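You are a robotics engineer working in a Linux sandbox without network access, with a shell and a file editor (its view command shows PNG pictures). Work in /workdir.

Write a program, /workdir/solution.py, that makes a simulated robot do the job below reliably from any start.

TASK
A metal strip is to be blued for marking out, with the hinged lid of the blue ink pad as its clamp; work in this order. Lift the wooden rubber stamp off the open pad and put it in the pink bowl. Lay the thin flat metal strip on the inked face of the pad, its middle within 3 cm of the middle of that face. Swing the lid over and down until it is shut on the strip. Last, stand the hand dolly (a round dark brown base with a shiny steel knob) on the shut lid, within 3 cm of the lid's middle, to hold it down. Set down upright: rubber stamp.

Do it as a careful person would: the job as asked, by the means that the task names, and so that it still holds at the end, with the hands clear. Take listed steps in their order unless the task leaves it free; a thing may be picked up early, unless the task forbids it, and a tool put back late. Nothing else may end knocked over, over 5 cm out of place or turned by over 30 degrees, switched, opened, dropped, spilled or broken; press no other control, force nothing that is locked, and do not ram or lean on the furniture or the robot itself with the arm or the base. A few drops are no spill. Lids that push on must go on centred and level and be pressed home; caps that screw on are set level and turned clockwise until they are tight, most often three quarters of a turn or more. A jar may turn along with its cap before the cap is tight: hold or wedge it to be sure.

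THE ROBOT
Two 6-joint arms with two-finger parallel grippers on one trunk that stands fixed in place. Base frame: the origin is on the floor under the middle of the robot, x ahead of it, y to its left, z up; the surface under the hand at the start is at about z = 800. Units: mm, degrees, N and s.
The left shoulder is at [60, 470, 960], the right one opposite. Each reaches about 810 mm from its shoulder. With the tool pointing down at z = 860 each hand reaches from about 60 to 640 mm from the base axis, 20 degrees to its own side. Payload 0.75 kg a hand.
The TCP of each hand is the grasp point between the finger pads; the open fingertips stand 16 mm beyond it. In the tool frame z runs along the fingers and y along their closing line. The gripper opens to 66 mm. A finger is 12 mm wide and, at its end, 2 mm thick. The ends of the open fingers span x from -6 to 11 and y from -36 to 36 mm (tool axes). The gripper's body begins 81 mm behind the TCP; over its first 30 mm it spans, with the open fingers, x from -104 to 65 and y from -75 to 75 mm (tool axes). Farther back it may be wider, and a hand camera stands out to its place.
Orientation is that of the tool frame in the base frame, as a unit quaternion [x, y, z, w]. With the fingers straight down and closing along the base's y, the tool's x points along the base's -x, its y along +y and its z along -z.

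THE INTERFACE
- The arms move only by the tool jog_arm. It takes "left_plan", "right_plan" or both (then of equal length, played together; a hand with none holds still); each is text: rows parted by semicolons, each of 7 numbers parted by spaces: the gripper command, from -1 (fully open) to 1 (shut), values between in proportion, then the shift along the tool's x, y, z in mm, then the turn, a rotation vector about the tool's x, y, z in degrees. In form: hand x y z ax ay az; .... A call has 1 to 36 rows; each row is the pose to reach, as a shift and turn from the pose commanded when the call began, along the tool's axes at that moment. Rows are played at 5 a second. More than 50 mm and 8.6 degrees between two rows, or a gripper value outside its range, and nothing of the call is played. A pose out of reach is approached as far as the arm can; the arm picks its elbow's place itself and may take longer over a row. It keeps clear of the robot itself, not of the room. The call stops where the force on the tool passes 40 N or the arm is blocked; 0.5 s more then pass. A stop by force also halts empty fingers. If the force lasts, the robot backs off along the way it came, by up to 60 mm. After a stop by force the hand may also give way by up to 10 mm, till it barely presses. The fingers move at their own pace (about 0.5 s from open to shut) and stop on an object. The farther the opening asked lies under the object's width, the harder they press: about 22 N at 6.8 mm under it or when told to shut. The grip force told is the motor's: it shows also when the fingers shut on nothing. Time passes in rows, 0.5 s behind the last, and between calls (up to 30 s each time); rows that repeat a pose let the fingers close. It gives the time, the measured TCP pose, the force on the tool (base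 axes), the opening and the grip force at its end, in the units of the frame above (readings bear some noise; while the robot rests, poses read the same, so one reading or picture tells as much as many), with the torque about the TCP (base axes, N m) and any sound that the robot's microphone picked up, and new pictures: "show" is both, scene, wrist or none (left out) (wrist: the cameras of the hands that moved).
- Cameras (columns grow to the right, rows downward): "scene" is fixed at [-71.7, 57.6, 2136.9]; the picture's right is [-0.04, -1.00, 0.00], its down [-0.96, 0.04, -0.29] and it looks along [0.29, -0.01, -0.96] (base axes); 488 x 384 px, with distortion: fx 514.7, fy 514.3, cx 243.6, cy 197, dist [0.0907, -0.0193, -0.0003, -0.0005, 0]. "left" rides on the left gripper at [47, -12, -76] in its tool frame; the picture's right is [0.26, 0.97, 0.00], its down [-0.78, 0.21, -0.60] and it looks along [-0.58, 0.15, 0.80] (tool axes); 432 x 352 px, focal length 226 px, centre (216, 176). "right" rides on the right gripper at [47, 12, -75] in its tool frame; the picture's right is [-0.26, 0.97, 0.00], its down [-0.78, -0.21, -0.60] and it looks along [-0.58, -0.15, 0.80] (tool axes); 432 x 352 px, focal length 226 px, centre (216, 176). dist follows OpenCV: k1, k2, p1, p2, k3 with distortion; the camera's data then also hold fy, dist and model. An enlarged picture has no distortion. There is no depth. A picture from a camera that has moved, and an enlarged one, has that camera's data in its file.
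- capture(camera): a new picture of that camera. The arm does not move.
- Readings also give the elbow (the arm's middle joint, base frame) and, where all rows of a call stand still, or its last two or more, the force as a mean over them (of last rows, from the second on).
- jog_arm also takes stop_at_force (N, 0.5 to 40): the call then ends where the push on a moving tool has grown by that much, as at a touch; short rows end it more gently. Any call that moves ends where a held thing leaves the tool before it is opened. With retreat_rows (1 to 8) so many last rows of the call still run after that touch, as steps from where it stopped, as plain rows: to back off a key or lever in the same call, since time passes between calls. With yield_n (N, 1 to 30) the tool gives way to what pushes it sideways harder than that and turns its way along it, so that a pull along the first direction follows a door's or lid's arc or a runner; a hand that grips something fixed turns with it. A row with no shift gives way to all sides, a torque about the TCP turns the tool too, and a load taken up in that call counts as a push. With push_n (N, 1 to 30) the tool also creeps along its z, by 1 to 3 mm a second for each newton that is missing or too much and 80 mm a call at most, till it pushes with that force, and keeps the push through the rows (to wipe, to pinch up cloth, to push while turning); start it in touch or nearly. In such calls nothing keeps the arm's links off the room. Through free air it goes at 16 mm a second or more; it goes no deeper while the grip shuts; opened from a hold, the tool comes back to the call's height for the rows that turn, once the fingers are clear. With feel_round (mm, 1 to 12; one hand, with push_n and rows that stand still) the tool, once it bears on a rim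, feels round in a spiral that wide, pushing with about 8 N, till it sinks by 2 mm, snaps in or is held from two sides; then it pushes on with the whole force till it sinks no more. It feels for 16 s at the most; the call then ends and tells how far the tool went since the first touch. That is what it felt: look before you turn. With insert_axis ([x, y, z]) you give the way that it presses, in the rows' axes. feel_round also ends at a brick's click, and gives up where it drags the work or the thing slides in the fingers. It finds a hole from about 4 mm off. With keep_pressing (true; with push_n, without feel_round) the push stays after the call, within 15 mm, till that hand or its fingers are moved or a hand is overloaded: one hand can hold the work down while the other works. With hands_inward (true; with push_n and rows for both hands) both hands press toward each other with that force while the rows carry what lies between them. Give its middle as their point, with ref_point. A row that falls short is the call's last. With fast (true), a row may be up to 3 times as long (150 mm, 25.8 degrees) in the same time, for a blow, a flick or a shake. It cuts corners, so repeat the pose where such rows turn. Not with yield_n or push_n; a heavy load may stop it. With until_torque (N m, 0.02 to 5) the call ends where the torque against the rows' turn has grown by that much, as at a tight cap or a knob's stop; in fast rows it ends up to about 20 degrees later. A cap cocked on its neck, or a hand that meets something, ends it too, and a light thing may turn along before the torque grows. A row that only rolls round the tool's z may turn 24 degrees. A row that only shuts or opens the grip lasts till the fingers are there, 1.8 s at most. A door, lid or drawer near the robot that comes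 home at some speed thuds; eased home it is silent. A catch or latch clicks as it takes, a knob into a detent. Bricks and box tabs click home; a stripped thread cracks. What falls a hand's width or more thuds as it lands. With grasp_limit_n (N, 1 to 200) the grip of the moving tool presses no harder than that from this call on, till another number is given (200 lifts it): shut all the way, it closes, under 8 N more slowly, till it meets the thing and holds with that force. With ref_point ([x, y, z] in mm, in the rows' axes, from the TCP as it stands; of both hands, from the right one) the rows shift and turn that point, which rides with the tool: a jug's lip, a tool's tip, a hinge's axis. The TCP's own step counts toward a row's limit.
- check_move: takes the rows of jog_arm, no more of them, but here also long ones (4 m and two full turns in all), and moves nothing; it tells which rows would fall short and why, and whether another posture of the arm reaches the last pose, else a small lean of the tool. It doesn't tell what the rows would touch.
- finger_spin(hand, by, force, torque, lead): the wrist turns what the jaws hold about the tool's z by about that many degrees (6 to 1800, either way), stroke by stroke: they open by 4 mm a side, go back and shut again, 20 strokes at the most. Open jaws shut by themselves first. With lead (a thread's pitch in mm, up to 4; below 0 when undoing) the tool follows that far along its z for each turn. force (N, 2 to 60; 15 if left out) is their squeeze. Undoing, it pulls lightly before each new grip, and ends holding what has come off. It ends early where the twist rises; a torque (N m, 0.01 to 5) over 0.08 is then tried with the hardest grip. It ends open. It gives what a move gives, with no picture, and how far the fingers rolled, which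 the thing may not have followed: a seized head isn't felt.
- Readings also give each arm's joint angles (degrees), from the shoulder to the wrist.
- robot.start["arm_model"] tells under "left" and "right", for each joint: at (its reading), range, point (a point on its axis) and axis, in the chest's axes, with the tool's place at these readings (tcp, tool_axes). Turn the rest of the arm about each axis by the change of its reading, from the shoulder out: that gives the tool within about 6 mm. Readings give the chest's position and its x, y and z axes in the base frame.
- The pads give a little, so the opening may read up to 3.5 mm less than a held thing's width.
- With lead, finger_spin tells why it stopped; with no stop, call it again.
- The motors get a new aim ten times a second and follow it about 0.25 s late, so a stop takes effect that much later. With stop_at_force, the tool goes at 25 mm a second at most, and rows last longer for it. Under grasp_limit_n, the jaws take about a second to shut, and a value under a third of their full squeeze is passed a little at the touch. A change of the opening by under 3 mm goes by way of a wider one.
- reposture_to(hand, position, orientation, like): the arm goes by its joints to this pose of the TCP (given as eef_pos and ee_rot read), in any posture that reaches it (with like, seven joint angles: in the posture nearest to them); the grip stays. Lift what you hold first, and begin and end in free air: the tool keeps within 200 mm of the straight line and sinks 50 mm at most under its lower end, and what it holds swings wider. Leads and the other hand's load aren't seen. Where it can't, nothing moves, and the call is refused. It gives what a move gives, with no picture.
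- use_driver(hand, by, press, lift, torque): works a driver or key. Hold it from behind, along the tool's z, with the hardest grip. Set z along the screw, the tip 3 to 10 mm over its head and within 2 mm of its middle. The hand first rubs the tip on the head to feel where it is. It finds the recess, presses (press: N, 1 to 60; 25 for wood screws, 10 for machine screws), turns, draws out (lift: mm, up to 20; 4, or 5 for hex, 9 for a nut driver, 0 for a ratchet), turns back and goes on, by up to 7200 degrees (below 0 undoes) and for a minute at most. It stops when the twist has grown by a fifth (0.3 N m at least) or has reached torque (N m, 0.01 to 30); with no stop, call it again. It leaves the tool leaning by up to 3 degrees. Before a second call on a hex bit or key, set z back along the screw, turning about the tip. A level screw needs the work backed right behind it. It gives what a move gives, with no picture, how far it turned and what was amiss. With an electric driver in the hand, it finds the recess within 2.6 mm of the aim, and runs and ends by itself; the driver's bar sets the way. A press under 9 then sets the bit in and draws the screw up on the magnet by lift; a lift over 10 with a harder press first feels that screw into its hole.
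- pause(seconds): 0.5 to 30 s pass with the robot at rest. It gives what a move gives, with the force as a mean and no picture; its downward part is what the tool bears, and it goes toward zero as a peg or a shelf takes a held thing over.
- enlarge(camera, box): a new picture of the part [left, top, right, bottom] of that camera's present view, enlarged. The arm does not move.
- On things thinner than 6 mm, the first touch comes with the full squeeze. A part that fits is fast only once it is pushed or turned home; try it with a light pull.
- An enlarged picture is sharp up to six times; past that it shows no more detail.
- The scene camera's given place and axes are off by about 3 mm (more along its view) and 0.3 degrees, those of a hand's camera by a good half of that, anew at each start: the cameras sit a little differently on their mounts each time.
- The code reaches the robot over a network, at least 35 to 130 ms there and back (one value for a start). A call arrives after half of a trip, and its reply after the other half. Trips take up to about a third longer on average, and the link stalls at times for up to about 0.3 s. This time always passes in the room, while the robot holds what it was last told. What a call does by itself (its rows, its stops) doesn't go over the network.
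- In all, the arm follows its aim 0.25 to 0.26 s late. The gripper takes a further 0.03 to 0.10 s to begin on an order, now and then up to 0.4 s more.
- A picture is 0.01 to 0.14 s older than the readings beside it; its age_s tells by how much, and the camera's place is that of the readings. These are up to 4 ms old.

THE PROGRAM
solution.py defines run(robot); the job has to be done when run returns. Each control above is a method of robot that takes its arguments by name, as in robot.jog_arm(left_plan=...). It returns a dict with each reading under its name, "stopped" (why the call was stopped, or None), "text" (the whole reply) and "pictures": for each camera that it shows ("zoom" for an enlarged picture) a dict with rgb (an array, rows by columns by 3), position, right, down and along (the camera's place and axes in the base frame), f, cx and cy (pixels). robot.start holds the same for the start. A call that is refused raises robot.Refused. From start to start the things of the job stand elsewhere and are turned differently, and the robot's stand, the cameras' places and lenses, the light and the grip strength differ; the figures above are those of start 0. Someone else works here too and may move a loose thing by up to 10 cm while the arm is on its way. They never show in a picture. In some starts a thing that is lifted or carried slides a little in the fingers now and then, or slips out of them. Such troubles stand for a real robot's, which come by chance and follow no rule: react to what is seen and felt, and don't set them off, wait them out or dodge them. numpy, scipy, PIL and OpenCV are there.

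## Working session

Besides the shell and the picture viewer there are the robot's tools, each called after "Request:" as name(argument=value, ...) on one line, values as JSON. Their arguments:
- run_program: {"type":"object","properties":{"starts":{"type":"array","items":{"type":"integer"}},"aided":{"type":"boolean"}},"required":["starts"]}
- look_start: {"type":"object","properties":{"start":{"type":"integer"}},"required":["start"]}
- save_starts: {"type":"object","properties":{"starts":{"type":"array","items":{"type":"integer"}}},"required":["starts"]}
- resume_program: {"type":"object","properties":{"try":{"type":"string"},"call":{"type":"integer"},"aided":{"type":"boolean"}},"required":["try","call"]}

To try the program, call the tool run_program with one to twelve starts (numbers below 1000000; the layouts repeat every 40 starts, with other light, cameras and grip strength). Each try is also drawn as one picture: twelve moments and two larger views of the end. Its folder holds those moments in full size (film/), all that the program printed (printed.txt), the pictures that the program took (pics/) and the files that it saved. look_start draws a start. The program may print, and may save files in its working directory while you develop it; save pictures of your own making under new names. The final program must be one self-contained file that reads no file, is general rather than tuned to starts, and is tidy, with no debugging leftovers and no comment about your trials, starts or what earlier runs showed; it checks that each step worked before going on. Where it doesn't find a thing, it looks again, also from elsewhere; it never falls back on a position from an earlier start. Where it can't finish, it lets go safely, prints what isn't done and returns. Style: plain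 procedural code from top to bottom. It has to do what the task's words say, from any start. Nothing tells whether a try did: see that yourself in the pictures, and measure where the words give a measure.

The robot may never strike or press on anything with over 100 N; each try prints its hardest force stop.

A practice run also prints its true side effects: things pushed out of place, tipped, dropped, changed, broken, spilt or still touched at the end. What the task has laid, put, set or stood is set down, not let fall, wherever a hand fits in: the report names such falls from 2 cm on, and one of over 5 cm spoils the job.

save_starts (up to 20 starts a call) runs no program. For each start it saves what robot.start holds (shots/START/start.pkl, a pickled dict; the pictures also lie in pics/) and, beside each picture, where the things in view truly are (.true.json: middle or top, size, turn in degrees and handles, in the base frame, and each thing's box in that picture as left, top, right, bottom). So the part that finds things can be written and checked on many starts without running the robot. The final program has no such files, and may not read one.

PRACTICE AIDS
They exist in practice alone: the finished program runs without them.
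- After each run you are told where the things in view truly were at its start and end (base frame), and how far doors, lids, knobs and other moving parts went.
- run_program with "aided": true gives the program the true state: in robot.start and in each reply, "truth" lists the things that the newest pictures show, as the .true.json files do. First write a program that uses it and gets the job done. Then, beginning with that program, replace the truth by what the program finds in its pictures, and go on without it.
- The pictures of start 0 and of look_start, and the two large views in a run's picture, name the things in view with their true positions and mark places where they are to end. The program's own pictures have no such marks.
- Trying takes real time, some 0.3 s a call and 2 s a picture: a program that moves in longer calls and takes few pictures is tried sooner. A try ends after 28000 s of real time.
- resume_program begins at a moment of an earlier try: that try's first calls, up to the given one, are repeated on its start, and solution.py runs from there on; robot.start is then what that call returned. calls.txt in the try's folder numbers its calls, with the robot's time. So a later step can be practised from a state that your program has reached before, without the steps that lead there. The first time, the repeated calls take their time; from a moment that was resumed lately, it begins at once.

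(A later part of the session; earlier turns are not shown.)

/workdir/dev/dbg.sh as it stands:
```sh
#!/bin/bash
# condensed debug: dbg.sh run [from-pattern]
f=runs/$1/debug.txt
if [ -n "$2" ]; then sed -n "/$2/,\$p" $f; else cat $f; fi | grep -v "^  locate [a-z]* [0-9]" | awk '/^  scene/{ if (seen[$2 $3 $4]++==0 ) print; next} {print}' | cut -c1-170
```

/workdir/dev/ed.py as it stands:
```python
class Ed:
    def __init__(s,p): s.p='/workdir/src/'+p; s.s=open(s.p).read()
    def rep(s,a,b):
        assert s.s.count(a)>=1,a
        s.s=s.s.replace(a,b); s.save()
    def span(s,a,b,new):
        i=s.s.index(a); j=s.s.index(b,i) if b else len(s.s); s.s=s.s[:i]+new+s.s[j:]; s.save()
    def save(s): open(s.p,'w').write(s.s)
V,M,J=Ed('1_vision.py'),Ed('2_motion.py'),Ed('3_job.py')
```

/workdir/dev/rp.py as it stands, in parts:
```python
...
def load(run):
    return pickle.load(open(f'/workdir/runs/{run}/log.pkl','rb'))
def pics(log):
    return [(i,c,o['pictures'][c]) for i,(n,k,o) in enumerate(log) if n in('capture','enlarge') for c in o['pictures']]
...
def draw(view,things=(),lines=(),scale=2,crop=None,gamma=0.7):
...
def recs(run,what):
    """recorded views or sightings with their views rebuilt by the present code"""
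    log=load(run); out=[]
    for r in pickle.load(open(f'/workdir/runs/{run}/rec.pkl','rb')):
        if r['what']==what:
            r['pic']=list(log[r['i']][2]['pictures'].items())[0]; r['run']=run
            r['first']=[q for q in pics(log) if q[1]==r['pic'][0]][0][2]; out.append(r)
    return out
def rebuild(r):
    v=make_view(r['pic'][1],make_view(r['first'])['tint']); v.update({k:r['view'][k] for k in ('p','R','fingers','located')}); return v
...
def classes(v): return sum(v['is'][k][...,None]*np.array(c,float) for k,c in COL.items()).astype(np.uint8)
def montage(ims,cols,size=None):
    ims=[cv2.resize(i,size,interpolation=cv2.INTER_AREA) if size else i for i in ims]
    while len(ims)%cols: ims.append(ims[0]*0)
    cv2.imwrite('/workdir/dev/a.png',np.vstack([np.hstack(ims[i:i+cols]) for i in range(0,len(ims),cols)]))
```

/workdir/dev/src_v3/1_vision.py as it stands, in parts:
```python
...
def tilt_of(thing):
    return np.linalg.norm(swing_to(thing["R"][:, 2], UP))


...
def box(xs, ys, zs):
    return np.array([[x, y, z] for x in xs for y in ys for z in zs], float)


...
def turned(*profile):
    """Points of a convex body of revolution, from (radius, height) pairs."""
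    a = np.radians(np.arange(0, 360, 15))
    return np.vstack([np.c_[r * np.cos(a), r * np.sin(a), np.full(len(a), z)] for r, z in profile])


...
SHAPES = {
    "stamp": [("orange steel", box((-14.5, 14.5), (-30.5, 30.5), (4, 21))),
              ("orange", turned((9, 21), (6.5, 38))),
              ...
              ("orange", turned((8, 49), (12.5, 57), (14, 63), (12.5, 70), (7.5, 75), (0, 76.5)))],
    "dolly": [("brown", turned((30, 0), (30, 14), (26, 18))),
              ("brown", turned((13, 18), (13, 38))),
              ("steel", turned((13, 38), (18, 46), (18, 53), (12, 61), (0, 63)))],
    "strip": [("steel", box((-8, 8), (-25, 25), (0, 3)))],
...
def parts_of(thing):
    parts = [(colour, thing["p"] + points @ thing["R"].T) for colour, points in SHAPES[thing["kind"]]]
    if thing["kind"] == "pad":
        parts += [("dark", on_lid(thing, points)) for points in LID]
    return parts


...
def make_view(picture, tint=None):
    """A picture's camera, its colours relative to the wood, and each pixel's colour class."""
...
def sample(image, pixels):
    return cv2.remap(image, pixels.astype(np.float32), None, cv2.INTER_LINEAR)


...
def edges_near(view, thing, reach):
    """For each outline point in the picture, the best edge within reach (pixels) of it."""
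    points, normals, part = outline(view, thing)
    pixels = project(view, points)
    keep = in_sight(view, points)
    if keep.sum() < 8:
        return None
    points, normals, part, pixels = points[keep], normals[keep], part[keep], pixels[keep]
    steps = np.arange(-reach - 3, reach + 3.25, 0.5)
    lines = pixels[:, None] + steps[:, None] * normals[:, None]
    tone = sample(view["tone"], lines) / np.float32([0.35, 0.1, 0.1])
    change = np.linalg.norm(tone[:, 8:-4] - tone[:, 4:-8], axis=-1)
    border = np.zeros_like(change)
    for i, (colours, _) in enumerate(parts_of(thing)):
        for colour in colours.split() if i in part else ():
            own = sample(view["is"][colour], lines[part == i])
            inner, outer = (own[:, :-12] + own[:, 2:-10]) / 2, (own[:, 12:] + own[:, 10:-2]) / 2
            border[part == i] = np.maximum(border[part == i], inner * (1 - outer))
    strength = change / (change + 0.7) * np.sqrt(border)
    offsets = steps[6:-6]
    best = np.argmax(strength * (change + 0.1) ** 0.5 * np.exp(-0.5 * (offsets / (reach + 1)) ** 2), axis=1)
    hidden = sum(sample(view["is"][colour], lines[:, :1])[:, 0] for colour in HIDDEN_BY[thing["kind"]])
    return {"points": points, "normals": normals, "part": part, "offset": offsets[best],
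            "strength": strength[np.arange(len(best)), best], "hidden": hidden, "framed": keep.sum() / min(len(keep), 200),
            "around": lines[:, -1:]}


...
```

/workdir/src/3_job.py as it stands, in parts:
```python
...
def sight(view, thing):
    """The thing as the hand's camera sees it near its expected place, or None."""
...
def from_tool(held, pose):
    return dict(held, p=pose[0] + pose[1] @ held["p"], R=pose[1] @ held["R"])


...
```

```bash
cd /workdir; dev/dbg.sh 023_start65 | cut -c1-190
```

```text
  scene pad [348.4  96.7 800. ] 0.5 170.0 0.92
  scene bowl [516.3 -61.4 800. ] 0.0 0.0 0.77
  scene stamp [385.5  66.8 820.5] -13.4 0.0 0.94 [ 92.4 -18.8  33.4]
  scene strip [312.2 299.5 800. ] -0.1 0.0 0.99
  scene dolly [314.3 -80.5 800. ] -0.0 0.0 0.84
STEP stamp 1 clock 35.1
pick stamp right 107.3 z [ 58.1   9.1 -80.9] 28.0 54.0 [ 400. -120.  800.]
  sight stamp [-3.8  0.2  6.5] [ 6.3 13.3  0.8] 0.92
  sight stamp [ 1.6 -0.4 -1.1] [-2.3 -4.3 -2.3] 0.83
  sight stamp [-0.4  0.6 -0.4] [ 0.1 -0.9 -0.3] 0.82
  sight stamp [-0.1 -0.3 -0.2] [ 0.2 -0.4  0.3] 0.83
  miss [-0.8  0.2 -1.4]
  width 27.3 22.7
  hang 14 106.5 0.78 27.3 [([351.0, -23.0, 877.0], -98.0, 112)]
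!! stopped 23 stopped in row 3 (right hand): the held thing left the tool; the commanded pose is now the measured one
  hang 8 41.2 0.4 16.1 [([346.0, -23.0, 844.0], -116.0, 35)]
  hang 3 27.2 0.13 0.0 [([346.0, -23.0, 844.0], -116.0, 35)]
  hang 2 26.5 0.11 0.0 [([346.0, -23.0, 844.0], -116.0, 35)]
  hang 1 14.4 0.11 0.0 [([346.0, -23.0, 844.0], -116.0, 35)]
  hang 1 13.5 0.12 0.0 [([346.0, -23.0, 844.0], -116.0, 34)]
  hold [ 1.5 -0.3  7.3] [0.4 0.4 0.2] 0.12 0.0
  scene pad [348.3  96.8 800. ] 0.5 170.0 0.98
  scene bowl [516.2 -61.4 800. ] -0.0 0.0 0.77
  scene stamp [268.8  -5.3 800. ] 49.4 0.0 0.63
  scene dolly [313.6 -81.  800. ] 0.0 0.0 0.83
STEP stamp 2 clock 116.5
  around stamp [310.5 -15.4 822.6] 0.98
pick stamp right 41.9 z [   0.    0. -100.] 28.0 54.0 [ 400. -120.  800.]
  sight stamp [ 2.4 -3.   1.7] [ 7.5  3.8 -0.4] 0.88
  locate right None [0. 0. 0.] [ 2.1 -5.5  1.9] [-0.2  0.4  3.9]
  sight stamp [ 3.9 -3.3  5.8] [-4.6 -3.2 -0.4] 0.77
  locate right None [0. 0. 0.] [ 2.2 -5.7  1.9] [-0.5  0.8  3.9]
  sight stamp [-0.9  1.9 -6.2] [-0.6  4.5  0.5] 0.68
  miss [-1.8  1.4 -2. ]
  width 14.3 21.8
  scene stamp [256.8  -0.4 800. ] 48.8 0.0 0.55
  scene dolly [313.7 -81.  800. ] -0.0 0.0 0.85
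STEP stamp 3 clock 157.1
  around stamp [299.2 -11.8 821.6] 0.98
pick stamp right 42.2 z [  -0.    0. -100.] 28.0 54.0 [ 400. -120.  800.]
  sight stamp [ 2.  -0.3 -5.3] [ 0.7 -0.4  1.5] 0.91
  sight stamp [ 0.6 -0.7 -1.1] [1.5 4.2 1.5] 0.68
  sight stamp [-1.6 -0.   2. ] [-0.7  3.6 -4.2] 0.8
  sight stamp [ 0.5  0.8 -0.1] [ 0.8 -0.6  1.8] 0.87
  miss [ 0.5 -0.9 -0.4]
  width 28.1 22.8
  hang 14 98.4 0.77 28.3 [([263.0, 5.0, 879.0], -114.0, 97)]
  hang 8 98.4 0.75 28.6 [([263.0, 5.0, 880.0], -114.0, 97)]
  hang 3 8.0 0.77 29.4 [([245.0, 14.0, 854.0], -113.0, 6)]
  hold [1.5 1.2 6.2] [-0.2 -0.1 -0.1] 0.75 28.1
  hold [2.8 0.3 6.6] [-7.3 -1.1 -3.5] 0.87 27.6
  touch True [-0.3  0.2  4.3] tilt 0.4
  scene pad [348.3  96.7 800. ] 0.5 170.0 1.0
  scene stamp [ 399.1 -121.8  800. ] 49.7 0.0 0.99
  scene dolly [313.8 -81.  800. ] 0.0 0.0 0.83
STEP stamp 4 clock 221.7
pick stamp right 20.0 z [ 23.9  24.5 -94. ] 28.0 54.0 [516.2 -61.4 804. ]
  sight stamp [ 3.9  3.7 -0.4] [ 0.  -0.  -0.6] 0.68
  sight stamp [-0.5 -2.1 -0.7] [ 0.   0.  -5.4] 0.56
  miss [ 0.1 -1.9 -0.4]
  width 26.0 23.3
  hold [10.2  0.3 -1.7] [ 1.2 -5.1  3.1] 0.66 26.0
  hold [10.2  0.4 -2.4] [-0.2 -1.1 -0.6] 0.73 26.0
  sight bowl [ 1.7 -2.   1.3] [ 0. -0.  0.] 0.8
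  touch True [-1.2  2.6 10. ] tilt 0.7
  scene bowl [515.7 -61.4 800. ] 0.0 0.0 0.77
  scene stamp [514.  -61.7 804. ] 47.4 0.0 0.79
STEP strip 1 clock 251.1
pick strip left 0.0 z [  -0.   -0. -100.] 16.0 42.0 [348.3  96.8 813. ]
  sight strip [-0.4 -0.2  0.2] [0. 0. 0.] 1.0
  sight strip [ 0.1  0.  -0.5] [0.  0.  0.1] 1.0
  miss [ 0.8 -0.4 -0.1]
!! stopped 141 stopped in row 2 (left hand): the force on the tool passed its limit at 40 N (the readings are from after the stop); the commanded pose is now the measured
  width 15.1 23.3
  hold [ 1.1  0.8 19.3] [ 0.6  1.7 -0.2] 0.9 15.1
  hold [ 1.5  0.3 19. ] [ 0.  -1.   0.4] 0.9 15.1
  sight pad [ 0.7  0.5 -2.3] [-0.   0.  -0.5] 0.92
  touch True [-0.1 -1.8  3.1] tilt 0.3
  scene pad [346.   94.6 800. ] 1.0 170.0 0.87
  scene strip [347.7  96.  813. ] 35.7 0.0 1.0
STEP lid 1 clock 287.3
lid hook_path left 37.2 z [-50.6 -47.6 -71.9] x [-28.7  87.9 -38. ] 125.5 ([344.0, 98.0, 806.0], -89.0, 0, 170.0)
  sight pad [-0.4  0.7 -0.5] [0. 0. 1.] 0.84
  locate left None [0. 0. 0.] [4.2 1.8 4.9] [-0.5  0.1  0. ]
  sight pad [-0.9 -0.9  0. ] [-0.2  0.   0.4] 0.86
  start [ 0.2 -0.3  2.1] ([344.0, 98.0, 806.0], -89.0, 0, 170.0)
  end [ -3.8   0.5 -14.4] ([337.0, 97.0, 806.0], -89.0, 0, 146.3)
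  scene pad [338.8  94.5 800. ] 1.5 167.99 0.85
  scene strip [340.5  96.  813. ] 36.3 0.0 1.0
STEP lid 2 clock 314.7
lid hook_path left 31.6 z [-51.1 -47.  -71.9] x [-29.1  88.2 -36.9] 126.0 ([336.0, 97.0, 806.0], -89.0, 0, 143.8)
  sight pad [ 0.2  1.  -0.3] [ 0.  -0.  -0.2] 0.56
  locate left None [0. 0. 0.] [4.6 2.1 5. ] [-0.4  0.1  0. ]
  sight pad [-2.2 -2.8 -1.1] [-0.  -0.   0.2] 0.6
  start [ 2.4 -0.   3.1] ([336.0, 97.0, 806.0], -89.0, 0, 143.8)
  end [-11.3  -2.8 -16.6] ([336.0, 97.0, 806.0], -89.0, 0, 137.8)
  scene pad [338.7  94.7 800. ] 1.4 133.68 0.85
  scene strip [340.2  96.1 813. ] 36.3 0.0 1.0
STEP lid 3 clock 342.5
lid hook_path left 0.6 z [ -6.   -3.5 -99.8] x [-2.6 99.9 -3.4] 93.5 ([336.0, 98.0, 806.0], -89.0, 0, 134.5)
  sight pad [ 0.5  1.1 -0.1] [-0.   0.   0.3] 0.89
  sight pad [-0.1  1.4 -0.3] [ 0.   0.  -0.3] 0.89
  start [-0.4 -0.4 -1.1] ([336.0, 98.0, 806.0], -89.0, 0, 134.5)
  end [1.9 1.2 2.4] ([336.0, 98.0, 806.0], -88.0, 0, 102.1)
  scene pad [338.3  94.6 800. ] 1.5 100.49 0.87
  scene strip [340.1  96.2 813. ] 36.3 0.0 1.0
STEP lid 4 clock 366.5
lid hook_path left 0.0 z [   0.   -0. -100.] x [ -2.7 100.   -0. ] 90.0 ([336.0, 98.0, 806.0], -88.0, 0, 101.3)
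  sight pad [ 0.3  1.5 -0. ] [ 0.  0. -0.] 0.87
  sight pad [-0.  -0.2 -0.5] [0.  0.  0.2] 0.9
  start [ 0.3  0.9 -0.9] ([336.0, 98.0, 806.0], -88.0, 0, 101.3)
  end [ 1.7 -0.3  1.6] ([336.0, 98.0, 806.0], -88.0, 0, 65.1)
  scene pad [340.4  95.7 800. ] 1.7 28.69 0.98
STEP lid 5 clock 391.7
lid push_path left 0.0 z [   0.   -0. -100.] x [-100.   -3.   -0.] 90.0 ([336.0, 98.0, 806.0], -88.0, 0, 65.0)
  sight pad [-1.4 -0.   0.7] [-0.  -0.   0.2] 0.78
  sight pad [-3.5  8.6 -0.2] [-0.  -0.  -8.4] 0.16
  start [ 0.1  0.1 -0.3] ([370.0, 99.0, 806.0], -89.0, 0, 32.8)
  end [ -0.6   0.2 -19.9] ([383.0, 99.0, 806.0], -88.0, 0, 11.5)
  scene pad [386.   95.9 800. ] 2.1 4.44 1.0
STEP lid 6 clock 419.2
lid push_path left 0.0 z [   0.   -0. -100.] x [-99.9  -3.7  -0. ] 90.0 ([383.0, 99.0, 806.0], -88.0, 0, 11.5)
  sight pad [ 1.  -1.1 -0.9] [0.  0.  0.6] 0.86
  sight pad [ 2.7 -0.8  0. ] [0.  0.  0.8] 0.75
  start [ 0.1 -0.4  0.6] ([383.0, 99.0, 806.0], -88.0, 0, 3.1)
  end [ 0.7 -1.9  1.1] ([390.0, 97.0, 806.0], -88.0, 0, 1.3)
  scene pad [392.9  95.3 800. ] 2.1 0.0 1.0
STEP dolly 1 clock 443.3
pick dolly left 16.0 z [ 11.5 -25.  -96.1] 36.0 62.0 [392.9  95.3 819. ]
  sight dolly [ 0.1 -0.2  0. ] [ 0.  0. -0.] 0.77
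  sight dolly [-0.2  0.6 -0.3] [ 0.  0. -0.] 0.7
  miss [-0.1  1.3 -1.3]
  width 33.5 23.3
  hold [2.1 0.2 5.5] [0.2 2.9 1.3] 0.7 33.5
  hold [1.5 0.4 6.1] [-0.4  1.  -0.2] 0.71 33.5
  sight pad [ 1.  -0.4 -1.1] [-0.  -0.   1.4] 0.78
  touch True [ 1.8  0.8 -0.1] tilt 0.8
  scene pad [391.5  95.4 800. ] 2.2 6.49 0.98
  scene dolly [394.5  97.6 819. ] -0.0 0.0 0.9
```

```bash
cd /workdir; cat > /tmp/v1.py <<'EOF'
exec(open('dev/rp.py').read())
run='023_start65'
R=[r for r in recs(run,'sight') if r['thing']['kind']=='pad']
for r in R: print(r['i'],round(r['thing']['lid']),r['seen'] and round(r['seen']['match'],2))
log=load(run); P=pics(log)
ims=[]
sel=[r for r in R if round(r['thing']['lid']) in (29,168,100)]
for r in sel:
    if r is not [q for q in sel if round(q['thing']['lid'])==round(r['thing']['lid'])][0]: continue
    z=[p for i,c,p in P if i<r['i'] and c=='scene'][-1]; i0=[i for i,c,p in P if i<r['i'] and c=='scene'][-1]
    zp=[p for i,c,p in P if i==i0+1][0]; v=make_view(zp,make_view(z)['tint'])
    ims.append(cv2.resize(draw(v,[r['thing']],scale=2,crop=(r['thing']['p'],432,352)),(432,352)))
    ims.append(draw(v,[],scale=2,crop=(r['thing']['p'],432,352)))
    ims.append(draw(rebuild(r),[r['thing']],scale=1))
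montage(ims,3)
EOF
python3 /tmp/v1.py
```

```text
146 170 0.92
163 170 0.84
166 170 0.86
182 168 0.56
185 168 0.6
201 134 0.89
203 134 0.89
215 100 0.87
218 100 0.9
231 29 0.78
234 29 None
256 4 0.86
260 4 0.75
285 0 0.78
```

View /workdir/dev/a.png

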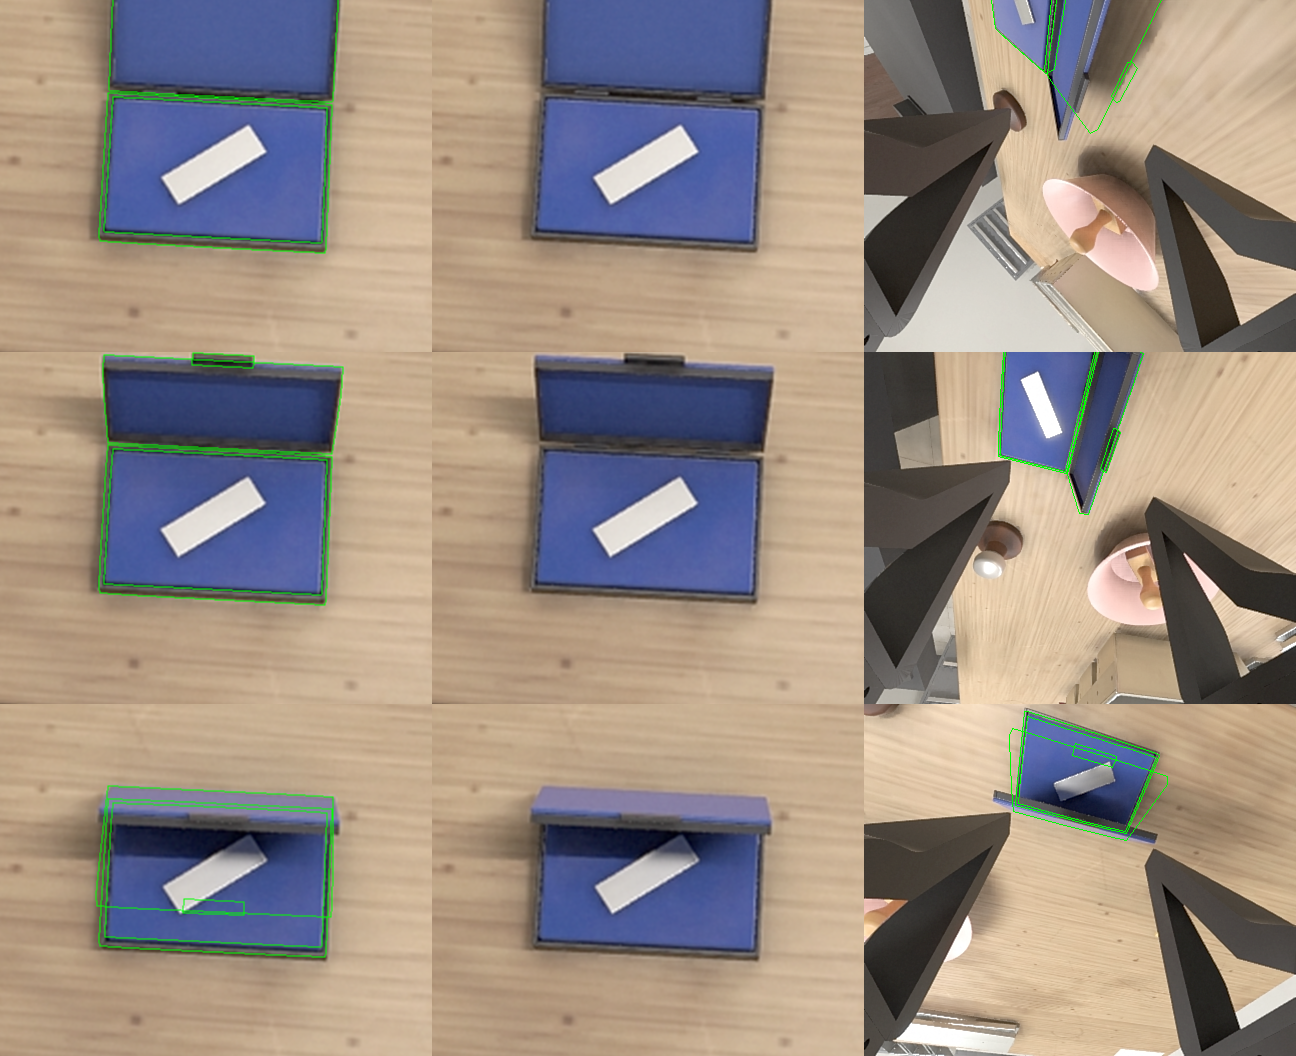

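```bash
cd /workdir; cat > /tmp/v2.py <<'EOF'
exec(open('dev/rp.py').read())
run='023_start65'
R=[r for r in recs(run,'sight') if r['thing']['kind']=='stamp']
print([(r['i'],r['seen'] and round(r['seen']['match'],2)) for r in R])
ims=[]
for r in R[-2:]:
    v=rebuild(r); ims+= [draw(v,[r['seen']],scale=1),classes(v)]
W=[r for r in recs(run,'view') if r['held'] and r['held']['kind']=='stamp']
print([r['i'] for r in W])
for r in W[-2:-1]+W[:2]:
    v=rebuild(r); ims+=[draw(v,[from_tool(r['held'],r['tool'])],scale=1)]
ims.insert(2,ims.pop(4))
montage(ims[:6],3)
EOF
python3 /tmp/v2.py
```

```text
[(11, 0.92), (13, 0.83), (15, 0.82), (17, 0.83), (49, 0.88), (51, 0.77), (53, 0.68), (68, 0.91), (74, 0.68), (76, 0.8), (80, 0.87), (109, 0.68), (111, 0.56)]
[22, 24, 26, 28, 30, 32, 34, 84, 86, 88, 90, 92, 114, 116]
```

View /workdir/dev/a.png

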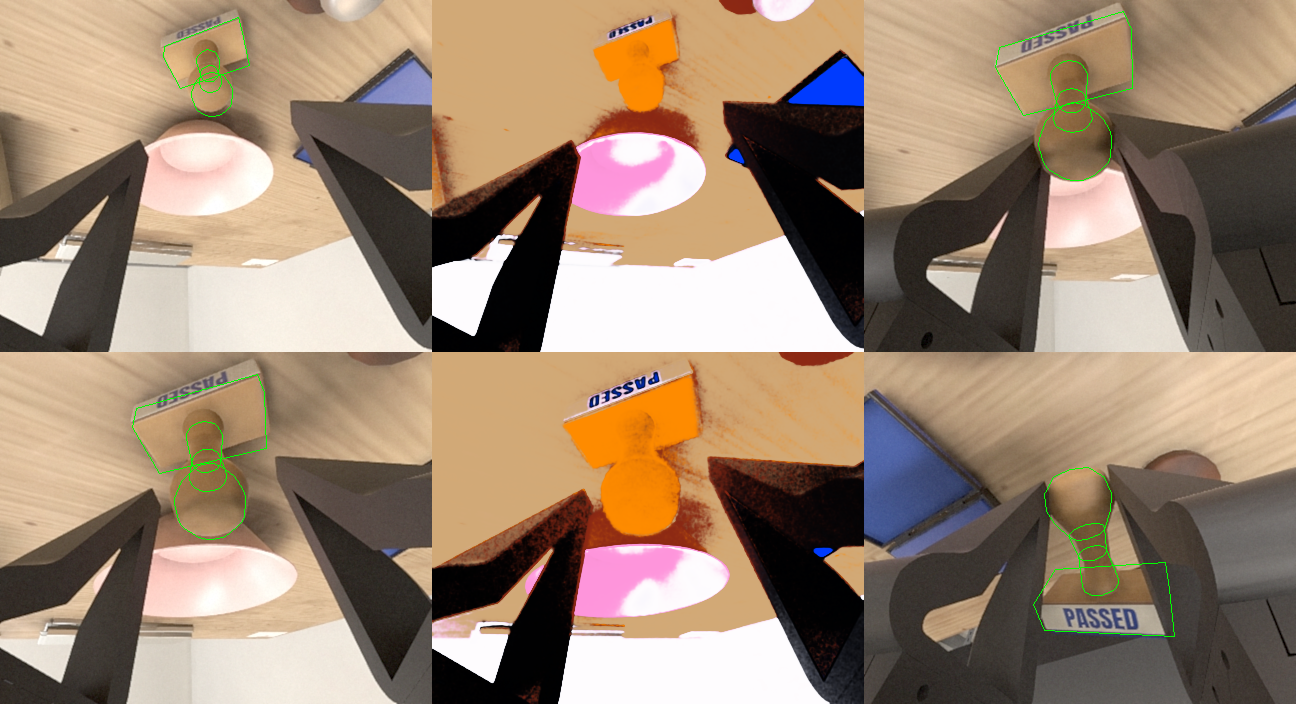

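```bash
cd /workdir; cat > dev/es.py <<'EOF'
"""refit recorded sightings of a kind: es.py kind [runs]"""
exec(open('dev/rp.py').read())
note=lambda *a:0
import os
kind=sys.argv[1]
runs=sys.argv[2:] or [d for d in sorted(os.listdir('runs')) if os.path.exists(f'runs/{d}/rec.pkl') and d>='017']
for run in runs:
    out=[]
    for r in recs(run,'sight'):
        if r['thing']['kind']!=kind: continue
        s=sight(rebuild(r),r['thing'])
        out.append(f"{r['i']}:"+(f"{s['match']:.2f}({np.linalg.norm(s['p']-r['thing']['p']):.1f})" if s else 'None'))
    if out: print(run,*out)
EOF
python3 dev/es.py stamp; cat > /tmp/e2.py <<'EOF'
exec(open('/workdir/dev/ed.py').read())
V.span('''    for i, (colours, _) in enumerate(parts_of(thing)):
        for colour in colours''','''    strength = change /''','''    for i, (colours, _) in enumerate(parts_of(thing)):
        shown = [sample(view["is"][colour], lines[part == i]) for colour in colours.split() if i in part]
        for own, worth in [(sum(shown), 1.0), (shown[0], 0.4)] if shown else ():
            inner, outer = (own[:, :-12] + own[:, 2:-10]) / 2, (own[:, 12:] + own[:, 10:-2]) / 2
            border[part == i] = np.maximum(border[part == i], inner * (1 - outer) * worth)
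''')
EOF
python3 /tmp/e2.py; echo; python3 dev/es.py stamp
```

```text
017_start0 10:0.84(2.4) 12:0.75(2.3)
017_start6 10:0.87(2.3) 13:0.75(0.5) 15:0.76(0.8) 37:0.84(0.5) 42:0.81(2.0) 45:0.79(0.8)
018_start42 11:0.88(3.1) 14:0.84(1.0)
018_start45 11:0.98(1.5) 13:0.93(1.1) 15:0.93(2.4) 39:0.81(2.7) 42:0.83(1.1)
018_start48 9:0.93(2.6) 11:0.69(2.4) 13:0.73(0.7)
018_start58 10:0.85(4.2) 16:0.82(2.0)
018_start65 11:0.91(1.3) 17:0.74(1.2)
018_start66 11:0.87(3.9) 15:0.81(1.3)
018_start74 11:0.89(2.9) 17:0.82(0.9)
018_start75 10:0.86(3.8) 12:0.81(2.0)
022_start65 9:0.85(11.3) 12:0.80(4.6)
023_start65 11:0.92(7.6) 13:0.83(2.0) 15:0.82(0.8) 17:0.83(0.4) 49:0.88(4.2) 51:0.77(7.7) 53:0.68(6.5) 68:0.91(5.6) 74:0.68(1.4) 76:0.80(2.6) 80:0.87(0.9) 109:0.68(5.4) 111:0.56(2.2)

017_start0 10:0.83(4.2) 12:0.75(2.4)
017_start6 10:0.87(2.3) 13:0.75(0.5) 15:0.76(0.7) 37:0.84(0.5) 42:0.79(2.3) 45:0.80(0.9)
018_start42 11:0.88(3.0) 14:0.85(1.0)
018_start45 11:0.98(1.5) 13:0.90(2.3) 15:0.94(2.4) 39:0.81(2.7) 42:0.83(1.1)
018_start48 9:0.93(2.6) 11:0.70(2.3) 13:0.76(1.2)
018_start58 10:0.85(4.5) 16:0.81(1.9)
018_start65 11:0.91(1.2) 17:0.73(2.8)
018_start66 11:0.87(3.8) 15:0.81(1.2)
018_start74 11:0.89(3.0) 17:0.81(1.0)
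018_start75 10:0.86(3.8) 12:0.81(2.0)
022_start65 9:0.85(11.5) 12:0.80(4.6)
023_start65 11:0.95(10.6) 13:0.83(2.0) 15:0.83(0.6) 17:0.83(0.5) 49:0.88(4.4) 51:0.77(7.8) 53:0.68(6.7) 68:0.91(5.6) 74:0.67(0.7) 76:0.81(2.4) 80:0.87(0.9) 109:0.78(0.9) 111:0.60(3.6)
```

```bash
cd /workdir; cat > /tmp/v3.py <<'EOF'
exec(open('dev/rp.py').read())
note=lambda *a:0
ims=[]
for run,i in (('023_start65',111),('018_start65',17),('018_start48',11),('017_start0',12),('017_start6',42),('023_start65',74)):
    r=[r for r in recs(run,'sight') if r['i']==i][0]; v=rebuild(r); s=sight(v,r['thing'])
    e=edges_near(v,s,1)
    ims.append(draw(v,[],[(e['points'][e['strength']>0.4],(0,255,0)),(e['points'][e['strength']<=0.4],(0,0,255))],scale=2,crop=(s['p']+s['R'][:,2]*35,432,400)))
montage(ims,3)
EOF
python3 /tmp/v3.py
```

```text
(no output)
```

View /workdir/dev/a.png

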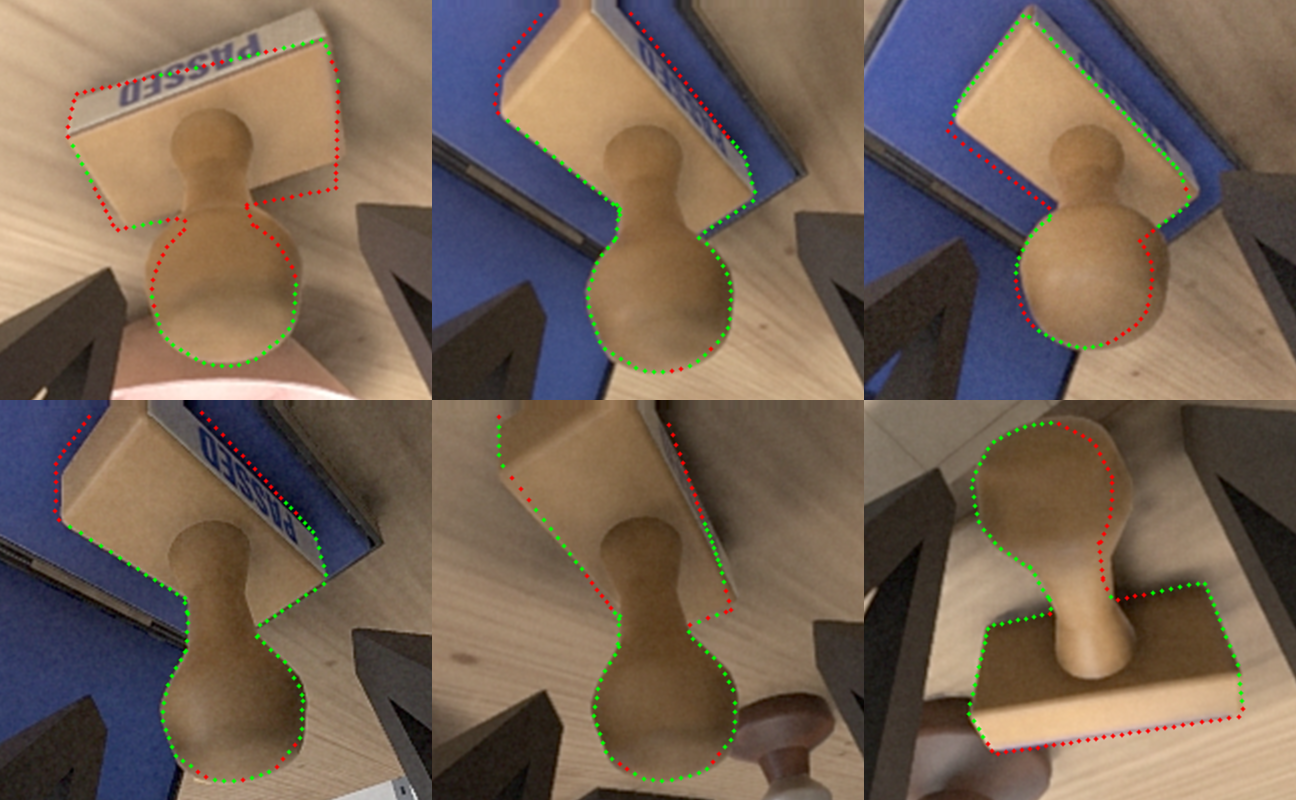

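```bash
cd /workdir; python3 - <<'EOF'
import json,glob
S={}
for f in glob.glob('shots/*/pics/*scene*.true.json')+glob.glob('shots/*/*scene*.true.json'):
    T=json.load(open(f)); T=T['things'] if isinstance(T,dict) else T
    for t in T: S.setdefault(t['name'],set()).add(str(t.get('size')))
for k,v in S.items(): print(k,list(v)[:4],len(v))
EOF
cat > dev/cal.py <<'EOF'
exec(open('dev/rp.py').read())
note=lambda *a:0
import os
runs=[d for d in sorted(os.listdir('runs')) if os.path.exists(f'runs/{d}/rec.pkl') and d>='017']
D=[]
for run in runs:
    for r in recs(run,'sight'):
        if r['thing']['kind']=='stamp' and r['view']['located'] and tilt_of(r['thing'])<10 and r['seen'] and r['i']!=111:
            t=dict(r['seen']); t['p']=np.r_[t['p'][:2],813 if t['p'][2]>807 else 800]; D.append((rebuild(r),t))
print(len(D))
q=dict(hx=14.5,hy=30.5,z0=4,z1=21,r0=9,rn=6.5,zn=38,r1=8,zc=63,rk=14,ek=13.5)
def setq(q):
    a=np.radians([-50,-25,0,25,50,70,90]); ball=[(q['rk']*np.cos(t),q['zc']+q['ek']*np.sin(t)) for t in a]
    zb=q['zc']-15
    SHAPES['stamp']=[("orange steel", box((-q['hx'],q['hx']),(-q['hy'],q['hy']),(q['z0'],q['z1']))),
      ("orange",turned((q['r0'],q['z1']),(q['rn'],q['zn']))),("orange",turned((q['rn'],q['zn']),(q['r1'],zb))),("orange",turned((q['r1'],zb),*ball))]
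def score(q,keep=False):
    setq(q); m=[]
    for k,(v,t) in enumerate(D):
        s=fit(v,t,[4,4,0.01,0.3,0.3,4,0],(4,2,2)); e=edges_near(v,s,3)
        m.append(np.mean(np.minimum(e['strength']/0.5,1)*np.exp(-(e['offset']/1.3)**2)))
        if keep: D[k]=(v,s)
    return np.mean(m)
best=score(q,True); print(best)
for st in (1.5,1,1,0.5,0.5):
    for k in q:
        for sg in (1,-1):
            imp=False
            while True:
                q2=dict(q); q2[k]+=sg*st*(2 if k in('zn',) else 1); s=score(q2)
                if s>best+1e-4: q,best,imp=q2,s,True
                else: break
            if imp: break
    best=score(q,True); print(round(best,3),q,flush=True)
EOF
time python3 dev/cal.py
```

```text
rubber stamp ['[62.0, 30.0, 76.0]'] 1
pink bowl ['[76.0, 76.0]', '[168.0, 164.0, 56.0]'] 2
aluminium offcut ['[50.0, 16.0, 3.0]'] 1
ink pad ['[110.0, 72.0, 13.0]'] 1
ink pad lid ['None'] 1
hand dolly ['[62.0, 62.0, 63.0]'] 1
wood chip ['[16.0, 26.0, 5.0]'] 1
29
0.5257050587267951
0.625 {'hx': 13.0, 'hy': 30.5, 'z0': 4, 'z1': 19.5, 'r0': 7.5, 'rn': 6.5, 'zn': 41.0, 'r1': 8, 'zc': 63, 'rk': 15.5, 'ek': 13.5}
0.7 {'hx': 14.0, 'hy': 30.5, 'z0': 4, 'z1': 19.5, 'r0': 7.5, 'rn': 6.5, 'zn': 37.0, 'r1': 8, 'zc': 63, 'rk': 14.5, 'ek': 14.5}
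0.702 {'hx': 14.0, 'hy': 30.5, 'z0': 4, 'z1': 19.5, 'r0': 8.5, 'rn': 6.5, 'zn': 35.0, 'r1': 8, 'zc': 63, 'rk': 14.5, 'ek': 14.5}
0.712 {'hx': 14.0, 'hy': 30.0, 'z0': 3.5, 'z1': 19.5, 'r0': 8.0, 'rn': 6.5, 'zn': 36.0, 'r1': 8, 'zc': 63, 'rk': 14.5, 'ek': 15.0}
0.716 {'hx': 14.0, 'hy': 30.0, 'z0': 4.0, 'z1': 19.5, 'r0': 8.5, 'rn': 6.5, 'zn': 36.0, 'r1': 8, 'zc': 63, 'rk': 14.5, 'ek': 15.0}
real	0m34.912s
user	0m34.113s
sys	0m0.251s
```

```bash
cd /workdir; cat > /tmp/e3.py <<'EOF'
exec(open('/workdir/dev/ed.py').read())
V.span('''    "stamp": [("orange steel"''','''    "dolly": [''','''    "stamp": [("orange steel", box((-14, 14), (-30, 30), (4, 19.5))),
              ("orange", turned((8.5, 19.5), (6.5, 36))),
              ("orange", turned((6.5, 36), (8, 48))),
              ("orange", turned((8, 48), (13, 56.5), (14.5, 63), (13, 69.5), (9.3, 74.3), (5, 76.7), (0, 77.5)))],
''')
EOF
python3 /tmp/e3.py; python3 dev/es.py stamp; python3 dev/es.py dolly;  cat > /tmp/v3.py <<'EOF'
exec(open('dev/rp.py').read())
note=lambda *a:0
ims=[]
for run in ('023_start65','018_start48','017_start0','017_start6','018_start75','018_start58'):
    r=[r for r in recs(run,'sight') if r['thing']['kind']=='dolly'][-1]; v=rebuild(r); s=sight(v,r['thing']) or r['thing']
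    e=edges_near(v,s,1)
    ims.append(draw(v,[],[(e['points'][e['strength']>0.4],(0,255,0)),(e['points'][e['strength']<=0.4],(0,0,255))],scale=2,crop=(s['p']+s['R'][:,2]*30,432,400)))
montage(ims,3)
EOF
python3 /tmp/v3.py
```

```text
017_start0 10:0.89(2.9) 12:0.82(1.3)
017_start6 10:0.88(2.7) 13:0.86(0.4) 15:0.87(1.2) 37:0.88(0.3) 42:0.82(1.2) 45:0.83(1.6)
018_start42 11:0.89(1.6) 14:0.90(1.3)
018_start45 11:0.99(0.6) 13:0.95(2.4) 15:0.96(2.1) 39:0.85(1.3) 42:0.88(2.1)
018_start48 9:1.00(1.6) 11:0.92(0.8) 13:0.88(1.5)
018_start58 10:0.86(1.4) 16:0.89(3.9)
018_start65 11:0.92(0.4) 17:0.81(1.3)
018_start66 11:0.87(1.4) 15:0.88(2.6)
018_start74 11:0.89(1.7) 17:0.79(0.7)
018_start75 10:0.86(1.3) 12:0.82(3.1)
022_start65 9:0.86(11.4) 12:0.80(3.7)
023_start65 11:0.99(11.8) 13:0.97(0.8) 15:0.95(1.5) 17:0.95(1.3) 49:0.90(4.2) 51:0.77(8.5) 53:0.67(7.7) 68:0.94(9.1) 74:0.87(1.8) 76:0.86(1.5) 80:0.93(3.5) 109:0.81(1.2) 111:0.78(7.1)
017_start0 105:None 115:0.81(0.4) 117:0.75(0.7)
017_start6 144:0.68(0.8) 146:0.69(1.1)
018_start48 105:0.85(0.2) 108:0.77(1.0)
018_start58 127:0.69(0.4) 130:0.71(0.8)
018_start75 124:0.54(0.5) 135:0.57(0.5) 146:0.55(0.7) 157:0.58(0.2) 168:0.59(0.3) 179:0.51(0.6)
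020_start6 42:0.65(1.0) 45:0.66(1.1)
022_start65 143:0.77(0.4) 145:0.69(1.1)
023_start65 276:0.77(0.3) 280:0.70(0.7)
```

View /workdir/dev/a.png

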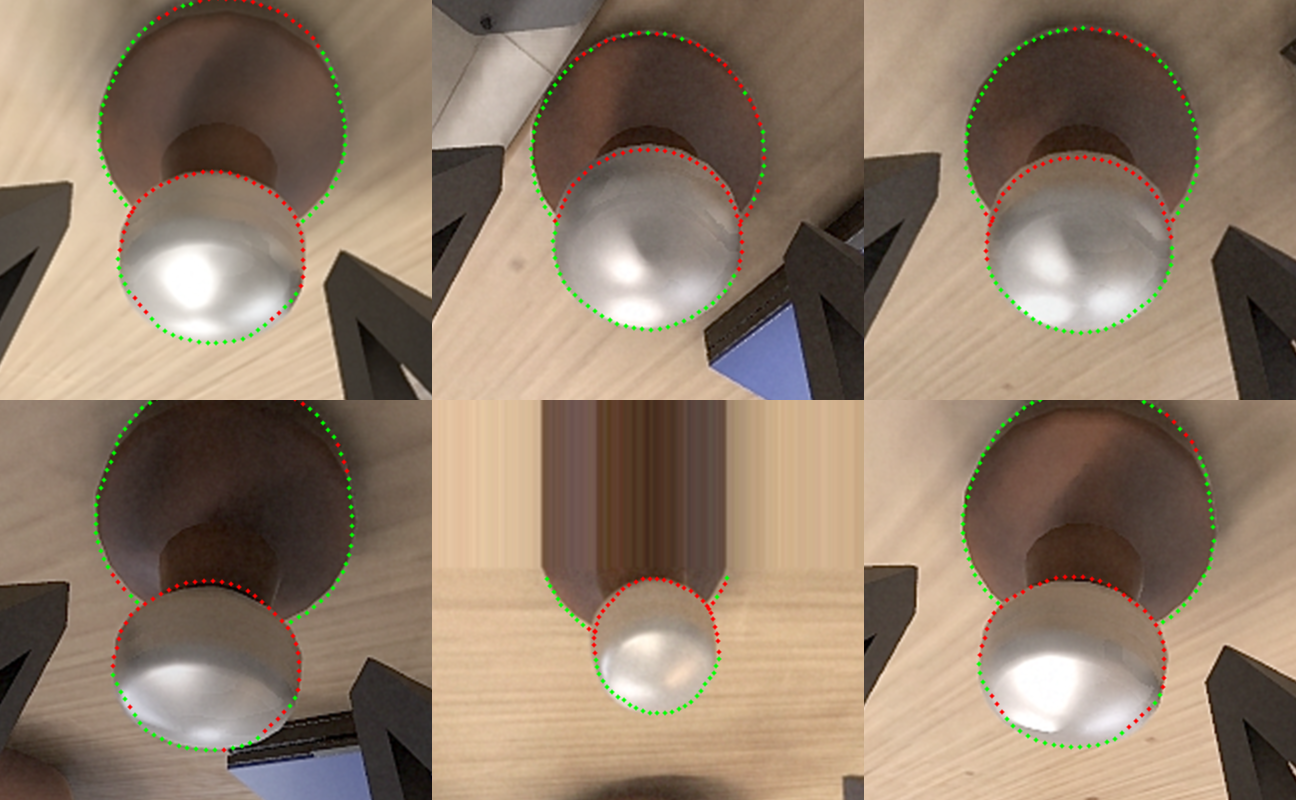

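```bash
cd /workdir; cat dev/tv.py; cat > /tmp/e4.py <<'EOF'
exec(open('/workdir/dev/ed.py').read())
V.rep('("steel", turned((13, 38), (18, 46)','("steel wood", turned((13, 38), (18, 46)')
V.rep('(shown[0], 0.4)','(shown[0], 0.5)')
EOF
python3 /tmp/e4.py; python3 dev/es.py dolly; python3 dev/es.py stamp 023_start65
```

```text
import sys,json,pickle,time; exec(open('src/1_vision.py').read())
np.set_printoptions(suppress=True,linewidth=200,precision=1)
N={'pad':'ink pad','stamp':'rubber stamp','strip':'aluminium offcut','dolly':'hand dolly','bowl':'pink bowl'}
for s in map(int,sys.argv[1:]):
    P=pickle.load(open(f'shots/{s}/start.pkl','rb'))['pictures']['scene']; T={t['name']:t.get('centre',t.get('top')) for t in json.load(open(f'shots/{s}/pics/000_scene.true.json'))['things']}
    t0=time.time(); v=make_view(P); o=f'{s:2d}'; off=None
    for k in N:
        t=search(v,k,813 if k=='stamp' else 800)
        if t is None: o+=f' {k} none';continue
        e=t['p'][:2]-T[N[k]][:2] if N[k] in T else np.zeros(2)*np.nan
        if off is None: off=e
        else: e=e-off
        o+=f" | {k} {e[0]:.1f},{e[1]:.1f} m{t['match']:.2f}"+(f" y{(heading(t['R'][:,0])+90)%(360 if k=='pad' else 180)-90:.0f}" if k in('pad','stamp','strip') else '')+(f" l{t['lid']:.0f}" if k=='pad' else '')
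    print(o,f'{time.time()-t0:.1f}s')
017_start0 105:None 115:0.95(0.7) 117:0.76(0.9)
017_start6 144:0.84(0.6) 146:0.80(0.8)
018_start48 105:0.88(0.5) 108:0.80(0.7)
018_start58 127:0.86(0.7) 130:0.82(0.8)
018_start75 124:0.68(0.7) 135:0.73(0.3) 146:0.73(0.5) 157:0.74(0.5) 168:0.74(0.4) 179:0.71(0.4)
020_start6 42:0.80(0.6) 45:0.72(1.0)
022_start65 143:0.89(0.9) 145:0.79(1.3)
023_start65 276:0.90(0.9) 280:0.80(1.1)
023_start65 11:0.99(11.8) 13:0.97(0.8) 15:0.95(1.5) 17:0.95(1.3) 49:0.90(4.2) 51:0.77(8.5) 53:0.67(7.7) 68:0.94(9.1) 74:0.87(1.8) 76:0.86(1.5) 80:0.93(3.5) 109:0.80(1.2) 111:0.78(6.9)
```

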